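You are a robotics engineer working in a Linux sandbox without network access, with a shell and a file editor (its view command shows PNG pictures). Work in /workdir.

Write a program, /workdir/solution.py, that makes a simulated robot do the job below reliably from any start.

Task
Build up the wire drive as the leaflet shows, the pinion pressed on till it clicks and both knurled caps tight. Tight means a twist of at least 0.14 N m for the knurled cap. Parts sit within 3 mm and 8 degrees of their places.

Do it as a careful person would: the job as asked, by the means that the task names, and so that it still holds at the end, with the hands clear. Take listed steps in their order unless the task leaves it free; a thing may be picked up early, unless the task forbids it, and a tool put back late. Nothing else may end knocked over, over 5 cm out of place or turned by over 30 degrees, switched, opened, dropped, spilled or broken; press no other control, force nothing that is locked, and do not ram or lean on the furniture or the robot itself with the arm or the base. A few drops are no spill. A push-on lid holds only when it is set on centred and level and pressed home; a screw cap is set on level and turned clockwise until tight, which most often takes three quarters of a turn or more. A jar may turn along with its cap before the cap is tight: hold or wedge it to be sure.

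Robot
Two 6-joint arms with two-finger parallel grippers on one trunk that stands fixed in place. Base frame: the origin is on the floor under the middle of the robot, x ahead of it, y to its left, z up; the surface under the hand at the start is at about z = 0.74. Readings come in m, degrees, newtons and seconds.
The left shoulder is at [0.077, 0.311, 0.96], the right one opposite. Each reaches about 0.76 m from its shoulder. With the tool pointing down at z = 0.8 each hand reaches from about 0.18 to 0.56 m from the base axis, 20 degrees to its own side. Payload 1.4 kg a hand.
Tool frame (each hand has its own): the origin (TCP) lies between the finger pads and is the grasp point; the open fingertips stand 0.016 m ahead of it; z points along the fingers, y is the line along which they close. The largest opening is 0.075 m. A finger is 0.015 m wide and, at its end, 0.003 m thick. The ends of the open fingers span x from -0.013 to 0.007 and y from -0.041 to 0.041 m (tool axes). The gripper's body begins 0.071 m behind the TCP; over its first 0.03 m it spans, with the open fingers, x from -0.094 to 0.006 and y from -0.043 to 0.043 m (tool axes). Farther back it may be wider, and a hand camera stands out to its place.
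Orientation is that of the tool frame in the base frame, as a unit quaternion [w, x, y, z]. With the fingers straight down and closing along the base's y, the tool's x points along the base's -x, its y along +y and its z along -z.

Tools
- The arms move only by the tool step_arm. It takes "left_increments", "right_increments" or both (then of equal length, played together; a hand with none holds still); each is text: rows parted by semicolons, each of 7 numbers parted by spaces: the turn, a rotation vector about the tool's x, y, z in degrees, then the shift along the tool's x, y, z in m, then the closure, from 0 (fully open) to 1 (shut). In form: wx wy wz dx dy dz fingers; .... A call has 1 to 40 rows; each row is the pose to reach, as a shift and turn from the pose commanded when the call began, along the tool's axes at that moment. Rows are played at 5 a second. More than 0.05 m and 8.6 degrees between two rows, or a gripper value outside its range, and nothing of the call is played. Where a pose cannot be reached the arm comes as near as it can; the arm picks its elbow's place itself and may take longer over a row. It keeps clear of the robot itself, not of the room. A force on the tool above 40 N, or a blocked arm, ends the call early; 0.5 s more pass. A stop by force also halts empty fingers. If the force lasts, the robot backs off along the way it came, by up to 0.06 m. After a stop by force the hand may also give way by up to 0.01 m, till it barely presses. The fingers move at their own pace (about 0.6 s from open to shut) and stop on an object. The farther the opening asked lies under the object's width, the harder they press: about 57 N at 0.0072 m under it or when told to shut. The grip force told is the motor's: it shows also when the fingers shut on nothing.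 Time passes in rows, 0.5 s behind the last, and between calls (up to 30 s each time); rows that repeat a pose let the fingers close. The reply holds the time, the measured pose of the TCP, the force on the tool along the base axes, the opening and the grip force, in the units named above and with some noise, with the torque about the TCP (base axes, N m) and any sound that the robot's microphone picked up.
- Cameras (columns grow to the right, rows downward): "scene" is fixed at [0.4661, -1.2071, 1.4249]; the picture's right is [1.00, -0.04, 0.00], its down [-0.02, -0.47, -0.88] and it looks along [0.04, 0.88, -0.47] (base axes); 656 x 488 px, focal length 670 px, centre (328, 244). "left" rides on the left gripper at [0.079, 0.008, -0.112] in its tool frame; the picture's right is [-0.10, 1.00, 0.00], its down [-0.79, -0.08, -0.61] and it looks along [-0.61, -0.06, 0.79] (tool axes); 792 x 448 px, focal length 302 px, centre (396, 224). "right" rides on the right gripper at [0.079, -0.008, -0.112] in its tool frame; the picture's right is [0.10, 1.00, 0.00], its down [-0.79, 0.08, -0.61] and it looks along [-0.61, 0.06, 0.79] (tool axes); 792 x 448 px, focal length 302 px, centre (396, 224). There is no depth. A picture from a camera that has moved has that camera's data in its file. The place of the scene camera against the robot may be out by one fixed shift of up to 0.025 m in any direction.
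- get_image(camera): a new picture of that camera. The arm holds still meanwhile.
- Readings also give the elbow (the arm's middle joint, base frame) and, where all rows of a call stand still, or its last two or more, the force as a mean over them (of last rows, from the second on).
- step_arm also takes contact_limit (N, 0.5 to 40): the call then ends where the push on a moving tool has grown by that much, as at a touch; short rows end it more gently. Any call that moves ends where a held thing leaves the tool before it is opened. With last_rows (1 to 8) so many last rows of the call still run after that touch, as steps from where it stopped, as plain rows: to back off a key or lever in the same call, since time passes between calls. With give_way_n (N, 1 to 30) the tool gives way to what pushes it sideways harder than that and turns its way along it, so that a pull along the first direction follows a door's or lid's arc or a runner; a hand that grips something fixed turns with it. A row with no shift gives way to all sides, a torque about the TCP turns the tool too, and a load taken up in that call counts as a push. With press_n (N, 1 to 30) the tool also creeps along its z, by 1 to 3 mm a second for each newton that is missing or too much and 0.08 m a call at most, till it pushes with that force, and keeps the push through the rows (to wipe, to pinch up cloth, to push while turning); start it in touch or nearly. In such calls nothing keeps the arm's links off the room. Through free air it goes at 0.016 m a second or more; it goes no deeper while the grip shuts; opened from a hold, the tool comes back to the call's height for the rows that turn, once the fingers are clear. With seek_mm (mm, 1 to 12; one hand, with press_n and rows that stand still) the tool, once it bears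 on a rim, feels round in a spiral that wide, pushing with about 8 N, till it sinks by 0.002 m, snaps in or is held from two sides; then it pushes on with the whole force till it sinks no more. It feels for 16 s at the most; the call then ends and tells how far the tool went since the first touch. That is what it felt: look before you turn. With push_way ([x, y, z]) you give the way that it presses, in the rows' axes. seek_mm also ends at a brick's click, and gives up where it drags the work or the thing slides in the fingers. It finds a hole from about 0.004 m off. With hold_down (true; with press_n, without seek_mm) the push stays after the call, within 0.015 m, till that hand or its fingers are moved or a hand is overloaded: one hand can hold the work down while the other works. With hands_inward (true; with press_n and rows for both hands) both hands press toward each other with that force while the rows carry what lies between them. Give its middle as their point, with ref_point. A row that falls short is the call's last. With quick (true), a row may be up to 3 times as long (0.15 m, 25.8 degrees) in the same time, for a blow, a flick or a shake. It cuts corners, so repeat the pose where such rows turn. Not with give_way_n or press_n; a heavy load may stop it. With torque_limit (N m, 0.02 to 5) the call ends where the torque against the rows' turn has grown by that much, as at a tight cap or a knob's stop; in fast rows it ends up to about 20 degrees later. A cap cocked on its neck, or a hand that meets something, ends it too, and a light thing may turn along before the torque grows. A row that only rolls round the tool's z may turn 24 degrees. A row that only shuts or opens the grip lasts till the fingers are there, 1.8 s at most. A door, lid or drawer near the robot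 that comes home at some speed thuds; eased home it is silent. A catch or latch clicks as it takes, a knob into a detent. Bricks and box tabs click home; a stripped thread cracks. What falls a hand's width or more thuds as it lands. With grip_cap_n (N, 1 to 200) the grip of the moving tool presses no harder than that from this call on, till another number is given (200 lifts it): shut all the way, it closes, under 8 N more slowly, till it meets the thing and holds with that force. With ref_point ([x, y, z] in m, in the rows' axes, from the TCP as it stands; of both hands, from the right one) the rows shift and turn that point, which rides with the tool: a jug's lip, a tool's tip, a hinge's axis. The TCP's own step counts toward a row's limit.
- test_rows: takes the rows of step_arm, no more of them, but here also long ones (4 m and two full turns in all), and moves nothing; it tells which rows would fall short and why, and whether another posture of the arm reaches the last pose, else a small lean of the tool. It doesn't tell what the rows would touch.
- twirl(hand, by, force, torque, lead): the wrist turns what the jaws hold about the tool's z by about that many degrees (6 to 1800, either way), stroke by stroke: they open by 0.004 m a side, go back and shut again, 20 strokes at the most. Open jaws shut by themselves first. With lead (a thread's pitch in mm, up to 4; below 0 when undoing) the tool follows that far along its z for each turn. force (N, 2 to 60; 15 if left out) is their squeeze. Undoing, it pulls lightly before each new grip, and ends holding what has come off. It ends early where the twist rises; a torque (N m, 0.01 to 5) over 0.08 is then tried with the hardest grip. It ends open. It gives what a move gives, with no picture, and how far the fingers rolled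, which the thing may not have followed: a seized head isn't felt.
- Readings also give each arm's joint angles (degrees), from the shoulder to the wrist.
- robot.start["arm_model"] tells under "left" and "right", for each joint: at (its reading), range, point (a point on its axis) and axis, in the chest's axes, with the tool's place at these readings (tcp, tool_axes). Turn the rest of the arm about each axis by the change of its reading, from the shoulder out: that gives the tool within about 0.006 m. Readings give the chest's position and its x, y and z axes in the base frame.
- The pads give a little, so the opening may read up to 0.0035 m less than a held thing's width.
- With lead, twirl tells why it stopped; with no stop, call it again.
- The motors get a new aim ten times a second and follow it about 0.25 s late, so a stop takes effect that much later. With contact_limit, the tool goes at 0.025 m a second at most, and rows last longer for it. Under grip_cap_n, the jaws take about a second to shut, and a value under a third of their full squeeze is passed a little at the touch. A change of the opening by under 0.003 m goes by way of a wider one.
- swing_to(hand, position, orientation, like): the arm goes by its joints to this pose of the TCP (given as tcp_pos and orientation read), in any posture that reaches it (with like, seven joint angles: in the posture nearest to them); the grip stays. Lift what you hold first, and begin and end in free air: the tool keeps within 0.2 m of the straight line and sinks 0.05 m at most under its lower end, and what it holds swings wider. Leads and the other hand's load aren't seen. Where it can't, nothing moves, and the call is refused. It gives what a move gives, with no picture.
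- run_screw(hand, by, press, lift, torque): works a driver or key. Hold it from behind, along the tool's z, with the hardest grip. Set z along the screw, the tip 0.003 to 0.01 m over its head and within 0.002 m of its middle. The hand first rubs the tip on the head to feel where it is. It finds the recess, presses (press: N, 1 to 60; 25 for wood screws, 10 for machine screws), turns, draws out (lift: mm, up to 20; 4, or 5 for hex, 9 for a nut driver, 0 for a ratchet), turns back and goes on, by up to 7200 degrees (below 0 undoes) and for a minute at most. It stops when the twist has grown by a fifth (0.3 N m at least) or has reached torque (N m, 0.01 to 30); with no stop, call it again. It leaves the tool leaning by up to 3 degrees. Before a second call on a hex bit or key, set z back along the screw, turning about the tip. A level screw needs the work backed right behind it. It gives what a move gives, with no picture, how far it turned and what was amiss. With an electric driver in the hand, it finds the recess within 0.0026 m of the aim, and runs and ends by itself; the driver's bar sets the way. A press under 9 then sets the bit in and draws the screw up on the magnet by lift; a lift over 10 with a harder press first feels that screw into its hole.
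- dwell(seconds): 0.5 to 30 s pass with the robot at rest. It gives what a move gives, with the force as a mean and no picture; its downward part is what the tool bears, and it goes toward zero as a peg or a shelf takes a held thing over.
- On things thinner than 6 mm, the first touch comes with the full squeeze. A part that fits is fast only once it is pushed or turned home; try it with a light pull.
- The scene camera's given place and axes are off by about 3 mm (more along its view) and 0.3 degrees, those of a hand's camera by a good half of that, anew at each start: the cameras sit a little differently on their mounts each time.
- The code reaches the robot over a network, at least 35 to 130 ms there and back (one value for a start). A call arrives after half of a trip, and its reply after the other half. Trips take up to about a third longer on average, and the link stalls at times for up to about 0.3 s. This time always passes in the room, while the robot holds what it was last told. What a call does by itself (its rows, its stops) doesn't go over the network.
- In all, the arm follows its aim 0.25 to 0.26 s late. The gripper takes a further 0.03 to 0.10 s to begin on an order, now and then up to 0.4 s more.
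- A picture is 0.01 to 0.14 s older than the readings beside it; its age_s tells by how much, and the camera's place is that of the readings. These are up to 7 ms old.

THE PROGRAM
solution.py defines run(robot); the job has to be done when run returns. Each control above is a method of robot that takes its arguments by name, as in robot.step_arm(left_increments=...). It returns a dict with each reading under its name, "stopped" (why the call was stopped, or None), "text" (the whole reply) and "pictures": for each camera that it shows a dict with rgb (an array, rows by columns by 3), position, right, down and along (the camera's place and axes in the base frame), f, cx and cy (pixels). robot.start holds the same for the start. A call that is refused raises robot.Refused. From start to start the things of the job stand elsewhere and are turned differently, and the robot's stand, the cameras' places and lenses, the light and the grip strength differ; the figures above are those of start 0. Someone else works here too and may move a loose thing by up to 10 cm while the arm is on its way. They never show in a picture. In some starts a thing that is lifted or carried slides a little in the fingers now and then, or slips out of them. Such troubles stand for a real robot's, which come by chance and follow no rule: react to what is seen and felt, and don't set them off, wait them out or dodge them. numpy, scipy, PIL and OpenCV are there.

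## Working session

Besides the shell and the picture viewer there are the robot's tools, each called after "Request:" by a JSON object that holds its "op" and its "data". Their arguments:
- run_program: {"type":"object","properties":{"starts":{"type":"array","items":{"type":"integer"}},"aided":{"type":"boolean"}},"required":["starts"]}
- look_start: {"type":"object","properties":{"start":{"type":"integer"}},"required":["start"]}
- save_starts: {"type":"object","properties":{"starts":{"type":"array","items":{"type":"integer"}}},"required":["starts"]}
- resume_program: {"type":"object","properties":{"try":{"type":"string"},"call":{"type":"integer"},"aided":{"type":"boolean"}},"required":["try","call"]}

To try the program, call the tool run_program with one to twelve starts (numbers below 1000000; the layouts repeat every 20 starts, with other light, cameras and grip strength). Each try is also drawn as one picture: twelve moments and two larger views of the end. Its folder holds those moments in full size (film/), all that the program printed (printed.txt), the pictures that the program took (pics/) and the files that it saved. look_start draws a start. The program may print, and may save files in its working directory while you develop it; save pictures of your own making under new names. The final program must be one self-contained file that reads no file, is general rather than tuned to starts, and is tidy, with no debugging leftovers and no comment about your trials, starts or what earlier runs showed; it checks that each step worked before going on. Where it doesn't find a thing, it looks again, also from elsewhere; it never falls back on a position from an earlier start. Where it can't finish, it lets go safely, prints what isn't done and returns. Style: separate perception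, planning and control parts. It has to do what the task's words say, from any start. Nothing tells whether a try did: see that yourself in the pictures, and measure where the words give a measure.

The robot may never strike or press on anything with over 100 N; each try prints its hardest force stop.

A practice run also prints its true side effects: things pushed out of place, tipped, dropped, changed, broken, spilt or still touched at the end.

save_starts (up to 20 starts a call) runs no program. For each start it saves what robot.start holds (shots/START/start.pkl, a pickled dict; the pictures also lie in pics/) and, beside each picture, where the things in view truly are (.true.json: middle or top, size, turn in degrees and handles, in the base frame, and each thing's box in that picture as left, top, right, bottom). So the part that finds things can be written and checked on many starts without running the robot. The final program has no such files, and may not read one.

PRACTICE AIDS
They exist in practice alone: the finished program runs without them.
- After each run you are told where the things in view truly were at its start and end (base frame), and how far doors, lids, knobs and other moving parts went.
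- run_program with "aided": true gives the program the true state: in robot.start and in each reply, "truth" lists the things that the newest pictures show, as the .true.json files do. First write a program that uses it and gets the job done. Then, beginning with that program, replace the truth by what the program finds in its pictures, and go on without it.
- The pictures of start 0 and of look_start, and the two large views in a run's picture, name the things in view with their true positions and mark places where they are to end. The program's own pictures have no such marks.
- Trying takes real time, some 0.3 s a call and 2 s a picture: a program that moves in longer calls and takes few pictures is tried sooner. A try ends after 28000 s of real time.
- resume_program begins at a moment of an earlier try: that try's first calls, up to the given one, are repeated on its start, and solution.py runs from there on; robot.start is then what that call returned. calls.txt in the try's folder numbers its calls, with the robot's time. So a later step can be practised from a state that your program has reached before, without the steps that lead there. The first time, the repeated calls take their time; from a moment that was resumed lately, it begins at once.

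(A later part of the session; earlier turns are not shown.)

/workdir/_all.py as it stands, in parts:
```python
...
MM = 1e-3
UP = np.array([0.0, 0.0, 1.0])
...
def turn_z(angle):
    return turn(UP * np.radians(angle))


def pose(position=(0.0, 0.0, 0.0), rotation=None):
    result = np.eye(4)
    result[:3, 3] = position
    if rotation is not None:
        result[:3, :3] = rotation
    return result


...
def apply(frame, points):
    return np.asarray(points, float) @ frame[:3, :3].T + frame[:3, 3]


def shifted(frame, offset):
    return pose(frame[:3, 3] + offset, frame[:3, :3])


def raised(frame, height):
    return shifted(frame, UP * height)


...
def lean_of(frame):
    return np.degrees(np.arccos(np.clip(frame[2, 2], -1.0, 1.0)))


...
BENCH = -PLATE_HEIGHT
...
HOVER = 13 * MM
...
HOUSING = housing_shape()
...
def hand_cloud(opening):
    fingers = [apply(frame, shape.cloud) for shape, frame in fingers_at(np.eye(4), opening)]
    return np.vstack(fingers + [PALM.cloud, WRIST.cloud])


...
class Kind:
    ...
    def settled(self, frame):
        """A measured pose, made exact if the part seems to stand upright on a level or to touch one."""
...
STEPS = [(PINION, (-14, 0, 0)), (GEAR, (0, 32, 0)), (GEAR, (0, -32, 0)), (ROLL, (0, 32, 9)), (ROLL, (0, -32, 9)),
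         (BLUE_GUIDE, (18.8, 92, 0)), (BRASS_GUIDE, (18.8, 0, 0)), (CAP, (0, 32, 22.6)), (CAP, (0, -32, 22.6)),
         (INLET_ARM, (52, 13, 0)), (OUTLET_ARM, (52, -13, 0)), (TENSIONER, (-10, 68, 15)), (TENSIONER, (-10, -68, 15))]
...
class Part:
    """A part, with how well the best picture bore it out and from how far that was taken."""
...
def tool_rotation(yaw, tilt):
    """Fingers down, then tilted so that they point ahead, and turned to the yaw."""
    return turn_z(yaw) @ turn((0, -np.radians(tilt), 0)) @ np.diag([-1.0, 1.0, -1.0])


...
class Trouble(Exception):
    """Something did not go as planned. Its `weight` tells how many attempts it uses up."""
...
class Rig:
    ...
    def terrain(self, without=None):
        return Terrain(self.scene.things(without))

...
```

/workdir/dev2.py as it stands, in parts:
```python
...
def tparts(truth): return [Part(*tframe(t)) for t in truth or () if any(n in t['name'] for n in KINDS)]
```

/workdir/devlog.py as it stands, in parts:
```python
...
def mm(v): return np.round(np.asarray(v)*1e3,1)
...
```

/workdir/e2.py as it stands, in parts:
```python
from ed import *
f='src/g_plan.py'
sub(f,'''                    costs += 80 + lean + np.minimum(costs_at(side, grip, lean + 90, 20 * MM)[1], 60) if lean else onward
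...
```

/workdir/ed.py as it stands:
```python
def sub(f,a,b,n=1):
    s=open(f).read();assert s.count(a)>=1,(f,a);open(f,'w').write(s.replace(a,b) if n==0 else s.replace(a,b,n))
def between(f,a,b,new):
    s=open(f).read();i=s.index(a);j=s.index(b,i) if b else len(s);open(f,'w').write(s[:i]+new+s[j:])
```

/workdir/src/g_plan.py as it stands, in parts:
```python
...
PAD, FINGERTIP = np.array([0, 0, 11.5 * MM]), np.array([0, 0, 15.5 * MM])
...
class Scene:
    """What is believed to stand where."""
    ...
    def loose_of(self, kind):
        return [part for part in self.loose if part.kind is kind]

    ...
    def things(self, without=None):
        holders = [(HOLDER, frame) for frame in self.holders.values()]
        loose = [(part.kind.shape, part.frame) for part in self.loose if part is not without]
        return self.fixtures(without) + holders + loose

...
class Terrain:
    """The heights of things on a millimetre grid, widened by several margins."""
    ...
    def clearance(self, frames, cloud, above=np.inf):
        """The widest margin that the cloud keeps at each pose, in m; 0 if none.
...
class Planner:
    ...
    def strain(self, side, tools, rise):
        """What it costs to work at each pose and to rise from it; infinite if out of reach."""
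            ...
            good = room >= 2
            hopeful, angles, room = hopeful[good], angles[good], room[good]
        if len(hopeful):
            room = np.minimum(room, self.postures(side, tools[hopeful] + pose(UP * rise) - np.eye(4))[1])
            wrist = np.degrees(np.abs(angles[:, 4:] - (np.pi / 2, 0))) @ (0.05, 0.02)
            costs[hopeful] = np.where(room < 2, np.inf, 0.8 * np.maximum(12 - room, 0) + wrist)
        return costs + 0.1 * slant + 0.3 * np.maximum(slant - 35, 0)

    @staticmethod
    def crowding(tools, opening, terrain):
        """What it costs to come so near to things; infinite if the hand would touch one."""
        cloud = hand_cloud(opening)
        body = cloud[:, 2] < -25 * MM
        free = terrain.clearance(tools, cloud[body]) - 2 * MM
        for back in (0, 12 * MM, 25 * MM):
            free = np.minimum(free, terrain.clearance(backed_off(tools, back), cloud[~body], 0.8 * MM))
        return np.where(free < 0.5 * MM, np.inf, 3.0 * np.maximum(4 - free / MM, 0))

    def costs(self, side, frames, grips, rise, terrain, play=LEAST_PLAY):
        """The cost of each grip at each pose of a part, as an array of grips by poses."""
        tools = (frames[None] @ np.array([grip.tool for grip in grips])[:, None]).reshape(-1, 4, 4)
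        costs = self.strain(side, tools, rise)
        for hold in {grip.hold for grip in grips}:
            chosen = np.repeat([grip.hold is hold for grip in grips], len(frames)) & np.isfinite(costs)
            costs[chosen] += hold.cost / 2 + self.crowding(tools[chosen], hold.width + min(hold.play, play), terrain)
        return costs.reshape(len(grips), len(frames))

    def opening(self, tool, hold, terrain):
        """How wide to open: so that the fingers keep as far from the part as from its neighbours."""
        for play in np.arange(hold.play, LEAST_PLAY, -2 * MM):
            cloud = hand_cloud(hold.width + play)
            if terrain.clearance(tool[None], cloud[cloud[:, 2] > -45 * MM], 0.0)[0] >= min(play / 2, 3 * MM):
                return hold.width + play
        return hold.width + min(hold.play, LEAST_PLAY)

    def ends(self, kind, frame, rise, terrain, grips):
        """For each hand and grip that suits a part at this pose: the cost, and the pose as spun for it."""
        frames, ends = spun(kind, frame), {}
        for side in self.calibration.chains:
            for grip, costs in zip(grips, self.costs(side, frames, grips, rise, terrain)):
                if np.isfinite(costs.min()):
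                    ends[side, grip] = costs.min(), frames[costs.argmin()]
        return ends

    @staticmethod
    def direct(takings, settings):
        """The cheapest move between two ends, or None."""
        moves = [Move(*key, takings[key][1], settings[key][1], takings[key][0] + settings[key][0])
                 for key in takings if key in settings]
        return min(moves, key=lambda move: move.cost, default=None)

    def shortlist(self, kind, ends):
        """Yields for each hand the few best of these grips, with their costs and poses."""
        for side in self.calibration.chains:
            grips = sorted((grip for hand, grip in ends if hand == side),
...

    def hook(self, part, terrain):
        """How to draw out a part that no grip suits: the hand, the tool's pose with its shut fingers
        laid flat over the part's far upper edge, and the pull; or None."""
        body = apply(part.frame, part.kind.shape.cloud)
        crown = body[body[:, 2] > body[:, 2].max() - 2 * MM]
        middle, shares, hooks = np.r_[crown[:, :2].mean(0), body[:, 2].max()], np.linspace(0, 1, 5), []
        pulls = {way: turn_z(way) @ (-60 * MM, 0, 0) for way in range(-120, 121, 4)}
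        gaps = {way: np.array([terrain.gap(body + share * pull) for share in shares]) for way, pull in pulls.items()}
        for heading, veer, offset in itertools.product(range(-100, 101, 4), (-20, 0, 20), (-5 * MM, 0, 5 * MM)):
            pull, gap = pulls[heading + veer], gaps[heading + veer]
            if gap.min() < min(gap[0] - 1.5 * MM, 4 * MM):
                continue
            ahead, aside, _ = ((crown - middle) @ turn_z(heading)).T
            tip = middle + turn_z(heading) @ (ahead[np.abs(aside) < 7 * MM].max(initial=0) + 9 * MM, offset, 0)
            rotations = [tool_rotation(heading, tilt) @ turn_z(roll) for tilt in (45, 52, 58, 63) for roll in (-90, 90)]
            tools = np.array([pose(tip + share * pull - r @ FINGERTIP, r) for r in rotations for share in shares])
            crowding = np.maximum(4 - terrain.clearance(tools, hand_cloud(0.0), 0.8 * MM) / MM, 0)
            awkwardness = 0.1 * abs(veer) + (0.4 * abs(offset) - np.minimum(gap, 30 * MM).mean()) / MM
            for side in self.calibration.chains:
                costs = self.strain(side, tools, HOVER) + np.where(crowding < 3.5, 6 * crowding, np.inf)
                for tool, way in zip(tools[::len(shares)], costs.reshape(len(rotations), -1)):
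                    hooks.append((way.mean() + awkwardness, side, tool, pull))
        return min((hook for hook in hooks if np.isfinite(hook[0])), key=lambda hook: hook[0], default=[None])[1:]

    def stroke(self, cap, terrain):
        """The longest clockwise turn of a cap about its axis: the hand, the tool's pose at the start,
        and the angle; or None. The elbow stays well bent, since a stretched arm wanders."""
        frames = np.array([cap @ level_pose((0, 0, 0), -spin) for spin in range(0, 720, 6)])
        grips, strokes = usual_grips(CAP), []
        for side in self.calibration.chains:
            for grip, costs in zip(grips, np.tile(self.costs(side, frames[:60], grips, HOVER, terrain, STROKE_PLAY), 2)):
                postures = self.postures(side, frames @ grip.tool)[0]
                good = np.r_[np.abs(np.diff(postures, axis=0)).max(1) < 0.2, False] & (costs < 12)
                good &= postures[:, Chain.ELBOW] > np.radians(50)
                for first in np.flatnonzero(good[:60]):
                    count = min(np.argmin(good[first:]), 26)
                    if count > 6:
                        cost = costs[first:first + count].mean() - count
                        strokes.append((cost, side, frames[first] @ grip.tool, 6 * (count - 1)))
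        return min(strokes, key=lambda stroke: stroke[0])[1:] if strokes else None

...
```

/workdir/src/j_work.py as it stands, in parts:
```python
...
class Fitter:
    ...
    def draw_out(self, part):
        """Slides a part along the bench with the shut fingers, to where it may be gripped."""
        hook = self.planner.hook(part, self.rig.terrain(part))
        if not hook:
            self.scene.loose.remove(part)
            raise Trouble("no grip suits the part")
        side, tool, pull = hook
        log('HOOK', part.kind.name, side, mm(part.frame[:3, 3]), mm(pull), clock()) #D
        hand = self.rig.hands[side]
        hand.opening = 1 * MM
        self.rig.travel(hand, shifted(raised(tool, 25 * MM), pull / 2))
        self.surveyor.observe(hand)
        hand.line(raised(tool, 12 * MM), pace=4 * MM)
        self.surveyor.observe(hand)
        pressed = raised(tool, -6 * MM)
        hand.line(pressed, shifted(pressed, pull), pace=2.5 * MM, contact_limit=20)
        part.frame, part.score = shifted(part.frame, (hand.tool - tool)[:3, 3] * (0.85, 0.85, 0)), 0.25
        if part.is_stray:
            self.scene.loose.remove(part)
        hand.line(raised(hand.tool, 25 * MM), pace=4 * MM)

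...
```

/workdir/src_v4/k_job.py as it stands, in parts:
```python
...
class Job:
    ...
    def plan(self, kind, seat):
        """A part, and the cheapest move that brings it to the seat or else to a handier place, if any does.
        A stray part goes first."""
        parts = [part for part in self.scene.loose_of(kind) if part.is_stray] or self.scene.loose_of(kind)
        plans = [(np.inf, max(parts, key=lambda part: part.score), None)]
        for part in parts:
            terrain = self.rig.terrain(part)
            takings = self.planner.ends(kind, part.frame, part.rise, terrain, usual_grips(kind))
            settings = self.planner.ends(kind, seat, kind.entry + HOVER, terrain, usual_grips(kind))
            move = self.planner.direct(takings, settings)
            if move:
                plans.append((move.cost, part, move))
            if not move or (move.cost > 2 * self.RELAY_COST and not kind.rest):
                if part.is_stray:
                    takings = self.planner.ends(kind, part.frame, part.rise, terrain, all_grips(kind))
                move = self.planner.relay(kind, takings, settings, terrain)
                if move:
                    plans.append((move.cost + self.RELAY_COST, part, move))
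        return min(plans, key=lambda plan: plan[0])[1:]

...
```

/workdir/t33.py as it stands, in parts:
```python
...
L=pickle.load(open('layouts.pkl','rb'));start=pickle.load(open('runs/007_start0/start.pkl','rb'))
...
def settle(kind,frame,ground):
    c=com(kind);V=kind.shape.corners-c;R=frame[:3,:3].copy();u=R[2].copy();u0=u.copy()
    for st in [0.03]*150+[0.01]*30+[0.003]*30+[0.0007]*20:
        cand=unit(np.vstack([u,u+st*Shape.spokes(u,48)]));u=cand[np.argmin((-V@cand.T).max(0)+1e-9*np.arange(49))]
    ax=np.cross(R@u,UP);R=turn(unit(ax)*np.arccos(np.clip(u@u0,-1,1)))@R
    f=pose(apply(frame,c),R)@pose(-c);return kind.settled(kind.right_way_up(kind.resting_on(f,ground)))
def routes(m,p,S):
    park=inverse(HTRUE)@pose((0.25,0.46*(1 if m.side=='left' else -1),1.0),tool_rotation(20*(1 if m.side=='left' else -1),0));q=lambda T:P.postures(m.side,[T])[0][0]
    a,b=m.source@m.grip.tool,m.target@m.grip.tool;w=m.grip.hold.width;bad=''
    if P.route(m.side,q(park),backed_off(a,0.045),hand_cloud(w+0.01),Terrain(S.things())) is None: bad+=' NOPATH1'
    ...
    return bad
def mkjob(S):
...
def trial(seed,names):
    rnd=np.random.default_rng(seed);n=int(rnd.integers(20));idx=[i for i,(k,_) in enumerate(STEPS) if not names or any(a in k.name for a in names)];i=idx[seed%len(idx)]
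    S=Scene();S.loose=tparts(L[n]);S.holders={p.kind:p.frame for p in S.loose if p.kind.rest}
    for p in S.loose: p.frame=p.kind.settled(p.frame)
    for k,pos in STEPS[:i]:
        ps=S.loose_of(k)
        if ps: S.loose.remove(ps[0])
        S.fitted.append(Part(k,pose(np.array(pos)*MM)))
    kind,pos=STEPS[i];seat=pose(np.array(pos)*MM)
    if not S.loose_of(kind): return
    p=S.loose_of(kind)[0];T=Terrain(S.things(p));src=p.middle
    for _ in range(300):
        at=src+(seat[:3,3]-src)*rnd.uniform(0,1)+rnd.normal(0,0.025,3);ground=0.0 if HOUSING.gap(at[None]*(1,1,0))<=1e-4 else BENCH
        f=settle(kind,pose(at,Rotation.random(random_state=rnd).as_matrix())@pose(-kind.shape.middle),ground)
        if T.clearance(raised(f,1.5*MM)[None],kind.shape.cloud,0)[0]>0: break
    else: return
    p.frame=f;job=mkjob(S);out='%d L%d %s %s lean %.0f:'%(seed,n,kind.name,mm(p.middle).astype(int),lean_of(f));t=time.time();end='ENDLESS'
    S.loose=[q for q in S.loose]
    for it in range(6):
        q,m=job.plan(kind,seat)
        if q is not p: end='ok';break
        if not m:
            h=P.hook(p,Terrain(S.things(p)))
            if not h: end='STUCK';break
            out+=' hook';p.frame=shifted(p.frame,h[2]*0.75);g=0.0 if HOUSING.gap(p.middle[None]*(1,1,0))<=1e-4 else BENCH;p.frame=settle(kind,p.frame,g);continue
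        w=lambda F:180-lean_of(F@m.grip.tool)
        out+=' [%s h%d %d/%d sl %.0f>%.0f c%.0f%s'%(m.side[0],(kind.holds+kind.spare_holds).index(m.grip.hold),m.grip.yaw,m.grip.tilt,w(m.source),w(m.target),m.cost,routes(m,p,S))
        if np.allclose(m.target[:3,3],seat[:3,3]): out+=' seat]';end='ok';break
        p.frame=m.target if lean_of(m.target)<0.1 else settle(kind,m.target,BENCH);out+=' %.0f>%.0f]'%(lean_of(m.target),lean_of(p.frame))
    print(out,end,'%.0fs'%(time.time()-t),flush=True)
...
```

```bash
cd /workdir && cp -r src src_v5 && cat > e1.py <<'EOF'
from ed import *
between('src/g_plan.py','    def hook(self, part, terrain):','    def stroke(self, cap, terrain):','''    @staticmethod
    def shoves():
        """Yields ways to slide a part toward the near side of a heading: that heading, the shift's veer
        from it and its length, the fingertip's offset to the side, and rotations of the tool. The fingers
        either lie flat across the part, which reaches farthest, or stand steeply behind it."""
        steep = [tool_rotation(yaw, tilt) @ turn_z(roll)
                 for yaw in range(-120, 121, 30) for tilt in (15, 35) for roll in (-90, 0, 90)]
        for heading, veer, offset in itertools.product(range(-100, 101, 4), (-20, 0, 20), (-5 * MM, 0, 5 * MM)):
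            flat = [tool_rotation(heading, tilt) @ turn_z(roll) for tilt in (45, 52, 58, 63) for roll in (-90, 90)]
            yield heading, veer, 60 * MM, offset, flat
        for heading, length in itertools.product(range(-180, 180, 12), (35 * MM, 60 * MM)):
            yield heading, 0, length, 0.0, steep

    def shove(self, part, terrain):
        """How to slide out a part that no grip suits: the hand, the tool's pose with its shut fingers
        just beyond the part's upper edge, and the shift; or None."""
        body = apply(part.frame, part.kind.shape.cloud)
        crown = body[body[:, 2] > body[:, 2].max() - 2 * MM]
        middle, shares, options = np.r_[crown[:, :2].mean(0), body[:, 2].max()], np.linspace(0, 1, 5), []
        gaps = functools.lru_cache(None)(lambda *shift: np.array([terrain.gap(body + s * np.array(shift)) for s in shares]))
        for heading, veer, length, offset, rotations in self.shoves():
            shift = turn_z(heading + veer) @ (-length, 0, 0)
            gap = gaps(*shift)
            if gap.min() < min(gap[0] - 1.5 * MM, 4 * MM) or (shift[0] > 0 and (middle + shift)[0] > 60 * MM):
                continue
            ahead, aside, _ = ((crown - middle) @ turn_z(heading)).T
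            tip = middle + turn_z(heading) @ (ahead[np.abs(aside) < 7 * MM].max(initial=0) + 9 * MM, offset, 0)
            tools = np.array([pose(tip + share * shift - r @ FINGERTIP, r) for r in rotations for share in shares])
            sunk = tools + pose(UP * -5 * MM * (len(rotations) > 8)) - np.eye(4)
            crowding = np.maximum(4 - terrain.clearance(sunk, hand_cloud(0.0), 0.8 * MM) / MM, 0)
            awkwardness = 0.1 * abs(veer) + (0.4 * abs(offset) - np.minimum(gap, 30 * MM).mean()) / MM
            for side in self.calibration.chains:
                costs = self.strain(side, tools, HOVER) + np.where(crowding < 3.5, 6 * crowding, np.inf)
                for tool, way in zip(tools[::len(shares)], costs.reshape(len(rotations), -1)):
                    options.append((way.mean() + awkwardness, side, tool, shift))
        best = min(options, key=lambda option: option[0], default=[np.inf])
        return best[1:] if np.isfinite(best[0]) else None

''')
sub('src/j_work.py','''        hook = self.planner.hook(part, self.rig.terrain(part))
        if not hook:
            self.scene.loose.remove(part)
            raise Trouble("no grip suits the part")
        side, tool, pull = hook''','''        shove = self.planner.shove(part, self.rig.terrain(part))
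        if not shove:
            self.scene.loose.remove(part)
            raise Trouble("no grip suits the part")
        side, tool, pull = shove''')
sub('src/k_job.py','''            move = self.planner.direct(takings, settings)
''','''            move = self.planner.direct(takings, settings) if lean_of(part.frame) < 30 else None
''')
sub('t33.py','P.hook(','P.shove(')
sub('t33.py',"out+=' hook'","out+=' hook%s sl%.0f'%(mm(h[2]).astype(int)[:2],180-lean_of(h[1]))")
EOF
PYTHONPATH=. python e1.py && cat > t35.py <<'EOF'
from t33 import *
# guides lying round the gap between foot and holder, and on the plate
def case(seed,mode):
    rnd=np.random.default_rng(seed);n=int(rnd.integers(20))
    i={'gap':5+seed%2,'plate':5+seed%2,'capplate':7+seed%2,'capgap':7+seed%2}[mode]
    S=Scene();S.loose=tparts(L[n]);S.holders={p.kind:p.frame for p in S.loose if p.kind.rest}
    for p in S.loose: p.frame=p.kind.settled(p.frame)
    for k,pos in STEPS[:i]:
        ps=S.loose_of(k)
        if ps: S.loose.remove(ps[0])
        S.fitted.append(Part(k,pose(np.array(pos)*MM)))
    kind,pos=STEPS[i];seat=pose(np.array(pos)*MM)
    if not S.loose_of(kind): return
    p=S.loose_of(kind)[0];T=Terrain(S.things(p))
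    for _ in range(600):
        if 'gap' in mode: at=np.array([rnd.uniform(-0.06,0.04),rnd.uniform(-0.16,-0.13),0]);ground=BENCH
        else: at=np.array([rnd.uniform(-0.03,0.065),rnd.uniform(-0.1,0.1),0]);ground=0.0
        f=settle(kind,pose(at,Rotation.random(random_state=rnd).as_matrix())@pose(-kind.shape.middle),ground)
        if T.clearance(raised(f,1.5*MM)[None],kind.shape.cloud,0)[0]>0: break
    else: return
    p.frame=f;job=mkjob(S);out='%d L%d %s %s lean %.0f:'%(seed,n,kind.name,mm(p.middle).astype(int),lean_of(f));t=time.time();end='ENDLESS'
    for it in range(5):
        q,m=job.plan(kind,seat)
        if q is not p: end='other';break
        if m:
            out+=' [%s h%d %d/%d c%.0f%s]'%(m.side[0],(kind.holds+kind.spare_holds).index(m.grip.hold),m.grip.yaw,m.grip.tilt,m.cost,routes(m,p,S));end='ok';break
        h=P.shove(p,Terrain(S.things(p)))
        if not h: end='STUCK';break
        out+=' hook%s sl%.0f'%(mm(h[2]).astype(int)[:2],180-lean_of(h[1]));p.frame=shifted(p.frame,h[2]*0.8);g=0.0 if HOUSING.gap(p.middle[None]*(1,1,0))<=1e-4 else BENCH;p.frame=settle(kind,p.frame,g)
    print(out,end,'%.0fs'%(time.time()-t),flush=True)
for seed in range(int(sys.argv[2]),int(sys.argv[3])): case(seed,sys.argv[1])
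EOF
export OMP_NUM_THREADS=1 OPENBLAS_NUM_THREADS=1; (ulimit -v 2000000; timeout 500 python t35.py gap 0 24 > t3a.out 2>&1 &) ; sleep 6; (ulimit -v 2000000; timeout 500 python t35.py plate 0 24 > t3b.out 2>&1); sleep 5; cat t3a.out t3b.out
```

```text
0 L17 blue wire guide [ -56 -138  -62] lean 90: [r h6 0/-80 c185] ok 6s
1 L9 brass wire guide [  35 -155  -57] lean 90: [r h10 90/-45 c42] ok 5s
2 L16 blue wire guide [   6 -147  -58] lean 90: [r h8 -90/-50 c130 NOPATH1] ok 5s
3 L16 brass wire guide [ -44 -137  -52] lean 180: [r h9 90/-135 c322] ok 6s
4 L14 blue wire guide [   7 -145  -58] lean 90: [r h13 0/-150 c216] ok 6s
5 L13 brass wire guide [ -54 -143  -62] lean 90: [r h13 0/90 c299] ok 5s
6 L8 blue wire guide [  18 -158  -62] lean 90: [r h13 0/-90 c291] ok 9s
7 L18 brass wire guide [  38 -154  -52] lean 180: [r h7 -90/-130 c309] ok 7s
8 L14 blue wire guide [   2 -157  -52] lean 180: [r h5 180/-145 c338] ok 9s
9 L8 brass wire guide [  32 -159  -57] lean 90: [r h8 -90/-45 c43] ok 4s
10 L15 blue wire guide [  24 -147  -58] lean 90: [r h13 0/-180 c211] ok 8s
11 L2 brass wire guide [  39 -146  -57] lean 90: [r h10 -90/100 c201] ok 6s
12 L12 blue wire guide [  34 -154  -58] lean 90: [r h8 -90/-45 c38] ok 4s
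13 L17 brass wire guide [ -59 -132  -57] lean 90: [r h8 -90/-40 c34] ok 5s
14 L3 blue wire guide [  11 -145  -58] lean 90: [r h8 90/85 c173] ok 5s
15 L18 brass wire guide [  21 -149  -57] lean 90: [r h11 0/0 c212] ok 10s
16 L10 blue wire guide [  20 -154  -62] lean 90: [r h6 180/95 c189] ok 5s
17 L14 brass wire guide [  13 -159  -62] lean 90: hook[ -3 -34] sl15 [r h3 0/95 c212] ok 10s
18 L17 blue wire guide [  12 -151  -58] lean 90: [r h13 0/-150 c215] ok 7s
19 L11 brass wire guide [  32 -151  -57] lean 90: [r h9 90/95 c213] ok 7s
20 L17 blue wire guide [   0 -145  -62] lean 90: hook[ 32 -14] sl15 [r h12 0/-100 c296] ok 18s
21 L6 brass wire guide [  11 -142  -52] lean 180: [r h7 -90/-135 c316] ok 9s
22 L15 blue wire guide [  23 -159  -62] lean 90: [r h4 180/-90 c208] ok 9s
23 L0 brass wire guide [   4 -156  -62] lean 90: [r h6 180/135 c282] ok 8s
0 L17 blue wire guide [39  9  9] lean 90: hook[ -6 -59] sl15 [r h13 0/20 c213] ok 16s
1 L9 brass wire guide [ 60 -70  10] lean 90: [r h10 90/-45 c33] ok 4s
2 L16 blue wire guide [ 33 -15   9] lean 90: [r h11 0/-160 c213] ok 8s
3 L16 brass wire guide [ 39 -56   6] lean 90: [r h3 180/-55 c157] ok 5s
4 L14 blue wire guide [18 94  6] lean 90: [l h4 0/120 c253] ok 8s
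5 L13 brass wire guide [-25 -90   6] lean 90: [r h4 180/-35 c37] ok 6s
6 L8 blue wire guide [-18 -90   6] lean 90: hook[ 18 -57] sl15 hook[-60   0] sl15 [r h4 0/55 c29] ok 71s
7 L18 brass wire guide [55 55  6] lean 90: [r h6 180/125 c261] ok 10s
8 L14 blue wire guide [ 63 -36   6] lean 90: hook[-23 -26] sl35 [r h4 0/110 c234] ok 14s
9 L8 brass wire guide [ 57 -94  10] lean 90: [r h8 -90/-35 c36] ok 5s
10 L15 blue wire guide [41 65  6] lean 90: [l h6 180/120 c250] ok 10s
11 L2 brass wire guide [-16  90  15] lean 180: [r h9 90/-115 c288] ok 15s
12 L12 blue wire guide [ 60 -62   9] lean 90: [r h8 -90/-40 c33] ok 6s
13 L17 brass wire guide [51 62  6] lean 90: [r h4 0/125 c262] ok 10s
14 L3 blue wire guide [41 95  9] lean 90: [l h11 0/-155 c214] ok 12s
15 L18 brass wire guide [ 47 -31  10] lean 90: [l h11 0/45 c238] ok 7s
16 L10 blue wire guide [ 46 -63   6] lean 90: [r h6 180/115 c241] ok 9s
17 L14 brass wire guide [ 48 -93   6] lean 90: [r h4 0/110 c229] ok 6s
18 L17 blue wire guide [ 38 -44   9] lean 90: [l h9 90/-40 c49] ok 9s
19 L11 brass wire guide [ 57 -44  10] lean 90: [r h11 0/-150 c216] ok 12s
20 L17 blue wire guide [63 38  9] lean 90: [r h7 90/130 c306] ok 4s
21 L6 brass wire guide [-18  91   6] lean 90: [l h6 0/-45 c34] ok 5s
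22 L15 blue wire guide [ 49 -90   6] lean 90: hook[  6 -59] sl15 [r h3 0/125 c287] ok 21s
23 L0 brass wire guide [51  0 10] lean 90: [r h11 0/30 c217] ok 9s
```

```bash
cd /workdir && cat > e1.py <<'EOF'
from ed import *
between('src/g_plan.py','''    @staticmethod
    def shoves():''','    def stroke(self, cap, terrain):','''    @staticmethod
    def shoves():
        """Yields ways to slide a part: the heading of its far side, the shift, the fingertip's offset
        to the side and its depth, and rotations of the tool. The fingers either lie flat across the part,
        which reaches farthest, or stand steeply behind it."""
        for heading, veer, offset in itertools.product(range(-100, 101, 4), (-20, 0, 20), (-5 * MM, 0, 5 * MM)):
            flat = [tool_rotation(heading, tilt) @ turn_z(roll) for tilt in (45, 52, 58, 63) for roll in (-90, 90)]
            yield heading, turn_z(heading + veer) @ (-60 * MM, 0, 0), offset, 0.0, flat
        steep = [tool_rotation(yaw, tilt) @ turn_z(roll)
                 for yaw in range(-120, 121, 30) for tilt in (15, 35) for roll in (-90, 0, 90)]
        for heading, length in itertools.product(range(-180, 180, 12), (35 * MM, 60 * MM)):
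            yield heading, turn_z(heading) @ (-length, 0, 0), 0.0, 5 * MM, steep

    def shove(self, part, terrain):
        """How to slide out a part that no grip suits: the hand, the tool's pose with its shut fingers
        just beyond the part's upper edge, and the shift; or None. It is not pushed behind the housing,
        and off the plate only as a last resort."""
        body = apply(part.frame, part.kind.shape.cloud)
        crown = body[body[:, 2] > body[:, 2].max() - 2 * MM]
        middle, shares, options = np.r_[crown[:, :2].mean(0), body[:, 2].max()], np.linspace(0, 1, 5), []

        @functools.lru_cache(None)
        def hindrance(*shift):
            gaps = np.array([terrain.gap(body + share * np.array(shift)) for share in shares])
            end = middle + shift
            if gaps.min() < min(gaps[0] - 1.5 * MM, 4 * MM) or end[0] > max(middle[0], 60 * MM):
                return np.inf
            room = terrain.clearance(pose(shift)[None], body, -1 * MM)[0]
            return 50 * (end[2] > 0 > ground_at(end)) - (np.minimum(gaps, 30 * MM).mean() + room) / MM

        for heading, shift, offset, depth, rotations in self.shoves():
            awkwardness = hindrance(*shift) + (0.1 * abs(shift @ turn_z(heading)[:, 1]) + 0.4 * abs(offset)) / MM
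            if np.isinf(awkwardness):
                continue
            ahead, aside, _ = ((crown - middle) @ turn_z(heading)).T
            tip = middle + turn_z(heading) @ (ahead[np.abs(aside) < 7 * MM].max(initial=0) + 9 * MM, offset, 0)
            tools = np.array([pose(tip + share * shift - r @ FINGERTIP, r) for r in rotations for share in shares])
            crowding = np.maximum(4 - terrain.clearance(raised(tools, -depth), hand_cloud(0.0), 0.8 * MM) / MM, 0)
            for side in self.calibration.chains:
                costs = self.strain(side, tools, HOVER) + np.where(crowding < 3.5, 6 * crowding, np.inf)
                for tool, way in zip(tools[::len(shares)], costs.reshape(len(rotations), -1)):
                    options.append((way.mean() + awkwardness, side, tool, shift))
        best = min(options, key=lambda option: option[0], default=[np.inf])
        return best[1:] if np.isfinite(best[0]) else None

''')
EOF
PYTHONPATH=. python e1.py; cat src/a_geometry.py src/b_shape.py
```

```text
import contextlib
import copy
import functools
import itertools

import cv2
import numpy as np
from scipy import fft
from scipy.spatial import ConvexHull
from scipy.spatial.transform import Rotation

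MM = 1e-3
UP = np.array([0.0, 0.0, 1.0])


# ----------------------------------------------------------------------------
# Geometry. Poses are 4 x 4 matrices; lengths are in m, and angles in degrees
# except within rotation vectors.
# ----------------------------------------------------------------------------

def unit(v):
    v = np.asarray(v, float)
    return v / np.maximum(np.linalg.norm(v, axis=-1, keepdims=True), 1e-12)


def wrap(angle):
    return (angle + 180.0) % 360.0 - 180.0


def turn(vector):
    return cv2.Rodrigues(np.asarray(vector, float))[0]


def turn_vector(matrix):
    return cv2.Rodrigues(np.ascontiguousarray(matrix[:3, :3]))[0].ravel()


def turn_z(angle):
    return turn(UP * np.radians(angle))


def pose(position=(0.0, 0.0, 0.0), rotation=None):
    result = np.eye(4)
    result[:3, 3] = position
    if rotation is not None:
        result[:3, :3] = rotation
    return result


def level_pose(position, yaw=0.0):
    return pose(position, turn_z(yaw))


def inverse(frame):
    return pose(-frame[:3, :3].T @ frame[:3, 3], frame[:3, :3].T)


def apply(frame, points):
    return np.asarray(points, float) @ frame[:3, :3].T + frame[:3, 3]


def shifted(frame, offset):
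    return pose(frame[:3, 3] + offset, frame[:3, :3])


def raised(frame, height):
    return shifted(frame, UP * height)


def turned_about(frame, point, rotation):
    return pose(point + rotation @ (frame[:3, 3] - point), rotation @ frame[:3, :3])


def nudged(frame, step):
    """The frame after a small shift and turn along its own axes."""
    return frame @ pose(step[:3], turn(step[3:]))


def step_between(first, second):
    relative = inverse(first) @ second
    return np.r_[relative[:3, 3], turn_vector(relative)]


def distance_between(first, second):
    """How far two poses lie apart: a length and an angle."""
    step = step_between(first, second)
    return np.linalg.norm(step[:3]), np.degrees(np.linalg.norm(step[3:]))


def blend(first, second, share):
    return nudged(first, share * step_between(first, second))


def yaw_of(frame):
    return np.degrees(np.arctan2(frame[1, 0] - frame[0, 1], frame[0, 0] + frame[1, 1]))


def lean_of(frame):
    return np.degrees(np.arccos(np.clip(frame[2, 2], -1.0, 1.0)))


def slid_to(frame, other):
    """The frame, slid and turned on the level to where the other is."""
    return pose(np.r_[other[:2, 3], frame[2, 3]], turn_z(yaw_of(other @ inverse(frame))) @ frame[:3, :3])


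def spread(shift_mm, turn_deg):
    """Covariance of a pose along its own axes."""
    return np.diag(np.r_[np.ones(3) * shift_mm * MM, np.radians(np.ones(3) * turn_deg)] ** 2)


def carrier(relative):
    """Turns a small step of one frame into that of a frame fixed to it at `relative`."""
    back = relative[:3, :3].T
    x, y, z = relative[:3, 3]
    lever = np.array([[0, z, -y], [-z, 0, x], [y, -x, 0]])
    return np.block([[back, back @ lever], [np.zeros((3, 3)), back]])


def carried(covariance, relative):
    return carrier(relative) @ covariance @ carrier(relative).T


def resting_doubt(frame, reach):
    """Covariance of the pose of a thing that may have slid and turned by so many mm and degrees."""
    return carried(spread((reach, reach, 1), (0.4, 0.4, reach)), pose(rotation=frame[:3, :3]))


# ----------------------------------------------------------------------------
# Shapes: convex solids, for hiding and collisions, and the edges they show.
# Their figures are given in mm.
# ----------------------------------------------------------------------------

class Shape:
    """An edge sample is a point on the axis of a rounded edge. It shows while the cosine
    between its outward direction and the direction to the eye lies within its range.
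    A soft one, such as a glint, shows so many times less exactly."""

    SPACING = 1.6
    OUTLINE, CREASE, NOOK, PAINT = (-0.72, 0.72), (-0.72, 1.1), (0.72, 1.1), (0.1, 1.1)

    def __init__(self):
        self.solids, self.rows = [], []

    def solid(self, corners):
        corners = np.asarray(corners, float) * MM
        hull = ConvexHull(corners)
        middle = (corners.min(0) + corners.max(0)) / 2
        self.solids.append((np.unique(np.round(hull.equations, 7), axis=0), middle,
                            np.linalg.norm(corners - middle, axis=1).max(), corners))
        return self

    @staticmethod
    def creases(hull):
        """Each edge of a hull: its two corners, its outward direction and the sine of half its bend."""
        normals = {}
        for face, plane in zip(hull.simplices, hull.equations):
            for pair in itertools.combinations(sorted(face), 2):
                normals.setdefault(pair, []).append(plane[:3])
        edges = [(i, j, a + b, np.linalg.norm(a - b) / 2) for (i, j), (a, b) in sorted(normals.items())]
        return [edge for edge in edges if edge[3] > 0.15]

    def samples(self, points, tangents, outward, radius, shows, softness=1.0):
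        count = len(points)
        full = [np.broadcast_to(a, (count, 3)) for a in (np.asarray(points) * MM, unit(tangents), unit(outward))]
        rest = np.tile([radius * MM, *shows, len(self.solids) - 1, softness], (count, 1))
        self.rows.append(np.hstack(full + [rest]))

    def line(self, start, end, outward, shows, radius=0.0, softness=1.0):
        start, end = np.asarray(start, float), np.asarray(end, float)
        count = max(1, round(np.linalg.norm(end - start) / self.SPACING))
        shares = (np.arange(count)[:, None] + 0.5) / count
        self.samples(start + shares * (end - start), end - start, outward, radius, shows, softness)
        return self

    @staticmethod
    def spokes(axis, count):
        first = unit(np.cross(axis, [1, 0, 0] if abs(axis[0]) < 0.9 else [0, 1, 0]))
        angles = np.arange(count)[:, None] * 2 * np.pi / count
        return np.cos(angles) * first + np.sin(angles) * np.cross(axis, first)

    def ring(self, middle, radius, shows, outward=0.0, axis=UP, rounding=0.0, upward=1.0):
        spokes = self.spokes(axis, max(16, 4 * round(2 * np.pi * radius / self.SPACING / 4)))
        self.samples(middle + spokes * radius, np.cross(axis, spokes),
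                     outward * spokes + upward * axis, rounding, shows)
        return self

    def mark(self, radius, top=None, bottom=None):
        """Circles about the axis, such as a bore's, on the faces at these heights."""
        for height, upward in ((top, 1), (bottom, -1)):
            if height is not None:
                self.ring((0, 0, height), radius, self.PAINT, upward=upward)
        return self

    def rod(self, start, end, radius, rounding=0.0, foot=OUTLINE, head=OUTLINE, sides=True):
        start, end = np.asarray(start, float), np.asarray(end, float)
        axis = unit(end - start)
        spokes = self.spokes(axis, 12) * radius
        self.solid(np.vstack([start + spokes, end + spokes]))
        for spoke in self.spokes(axis, 4) if sides else ():
            self.line(start + axis * rounding, end - axis * rounding, spoke, (-0.7071, 0.7071), radius)
        if head:
            self.ring(end - axis * rounding, radius - rounding, head, 1.0, axis, rounding)
        if foot == self.NOOK:
            self.ring(start, radius, foot, 1.0, axis)
        elif foot:
            self.ring(start + axis * rounding, radius - rounding, foot, 1.0, axis, rounding, -1.0)
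        return self

    def pin(self, x, y, radius, low, high, rounding=0.0, **ends):
        return self.rod((x, y, low), (x, y, high), radius, rounding, **ends)

    def block(self, corners, rounding=0.0, creases=False, bare=lambda middle: False):
        """The convex hull of the corners, grown by the rounding. `bare` leaves edges out."""
        corners = np.asarray(corners, float)
        self.solid(corners + rounding * np.sign(corners - corners.mean(0)))
        for i, j, outward, sine in self.creases(ConvexHull(corners)):
            if not bare((corners[i] + corners[j]) / 2):
                self.line(corners[i], corners[j], outward, (-sine, 1.1 if creases else sine), rounding)
        return self

    def prism(self, outline, low, high, **options):
        return self.block([(x, y, z) for z in (low, high) for x, y in outline], **options)

    def box(self, x, y, z, rounding=0.0, **options):
        core = [(low + rounding, high - rounding) for low, high in (x, y, z)]
        return self.block(list(itertools.product(*core)), rounding, **options)

    def mass(self, x, y, z):
        """A box whose edges are not looked for."""
        return self.solid(list(itertools.product(x, y, z)))

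    def slot(self, x, y, z):
        corners = np.array([(x[0], y[0], z), (x[1], y[0], z), (x[1], y[1], z), (x[0], y[1], z)])
        for a, b in zip(corners, np.roll(corners, -1, 0)):
            self.line(a, b, UP, self.PAINT)
        return self

    def join(self, other, offset=(0.0, 0.0, 0.0), softening=0.0):
        """Takes in another shape, shifted by so many m, and its edges that much softer."""
        self.rows += [rows + np.r_[offset, np.zeros(9), len(self.solids), softening] for rows in other.rows]
        for *_, corners in other.solids:
            self.solid((corners + offset) / MM)
        return self

    @staticmethod
    def skin(corners, spacing):
        """Points spread over the faces of a hull."""
        points = []
        for a, b, c in corners[ConvexHull(corners).simplices]:
            count = 1 + int(np.linalg.norm([b - a, c - a, c - b], axis=1).max() / spacing)
            u, v = np.triu_indices(count + 1)
            points.append(a + (np.outer(v - u, b - a) + np.outer(u, c - a)) / count)
        points = np.vstack(points)
        return np.vstack([corners, points[np.unique(np.round(points / spacing), axis=0, return_index=True)[1]]])

    def done(self, spacing=4):
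        self.cloud = np.vstack([self.skin(solid[3], spacing * MM) for solid in self.solids])
        rows = np.vstack(self.rows) if self.rows else np.zeros((0, 14))
        self.points, self.tangents, self.outward = rows[:, 0:3], rows[:, 3:6], rows[:, 6:9]
        self.radius, self.least, self.most, self.owner, self.softness = rows[:, 9:].T
        self.corners = np.vstack([solid[3] for solid in self.solids])
        self.middle = (self.corners.min(0) + self.corners.max(0)) / 2
        self.size = np.linalg.norm(self.corners - self.middle, axis=1).max()
        return self

    def edges(self, eye):
        """The point, the tangent and the softness of each sample that the eye sees."""
        sight = eye - self.points
        sight -= self.tangents * np.sum(sight * self.tangents, axis=1, keepdims=True)
        reach = np.linalg.norm(sight, axis=1, keepdims=True) + 1e-9
        sight /= reach
        facing = np.sum(sight * self.outward, axis=1)
        side = np.cross(self.tangents, sight)
        side *= np.where(np.sum(side * self.outward, axis=1) < 0, -1.0, 1.0)[:, None]
        radius = self.radius[:, None]
        points = self.points + radius * unit(side + sight * radius / reach)
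        seen = (facing > self.least) & (facing <= self.most)
        seen[seen] = ~self.hides(eye, points[seen], owner=self.owner[seen])
        return points[seen], self.tangents[seen], self.softness[seen]

    def hides(self, eye, points, margin=-0.3 * MM, owner=None):
        """Which points lie behind this shape, grown by the margin."""
        hidden = np.zeros(len(points), bool)
        rays = points - eye
        lengths = np.linalg.norm(rays, axis=1)
        for index, (planes, middle, size, _) in enumerate(self.solids):
            along = rays @ (middle - eye) / lengths
            near = np.sum((middle - eye) ** 2) - along ** 2 < (size + abs(margin)) ** 2
            near = np.flatnonzero(near & ~hidden if owner is None else near & ~hidden & (owner != index))
            if len(near):
                rate = rays[near] @ planes[:, :3].T
                rate[np.abs(rate) < 1e-12] = 1e-12
                meets = (margin - planes[:, :3] @ eye - planes[:, 3]) / rate
                enters = np.where(rate < 0, meets, 0.0).max(1)
                leaves = np.where(rate > 0, meets, np.inf).min(1)
                hidden[near] = (enters < leaves) & (enters < 1 - 0.5 * MM / lengths[near])
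        return hidden

    def gap(self, points):
        """Roughly the least distance of the points from this shape; below 0 if one lies within."""
        return min((points @ planes[:, :3].T + planes[:, 3]).max(1).min() for planes, *_ in self.solids)

    def meets(self, here, other, there):
        """Whether this shape and another overlap by more than a millimetre."""
        if np.linalg.norm(apply(here, self.middle) - apply(there, other.middle)) > self.size + other.size:
            return False
        return other.gap(apply(inverse(there) @ here, self.cloud)) < -1 * MM
```

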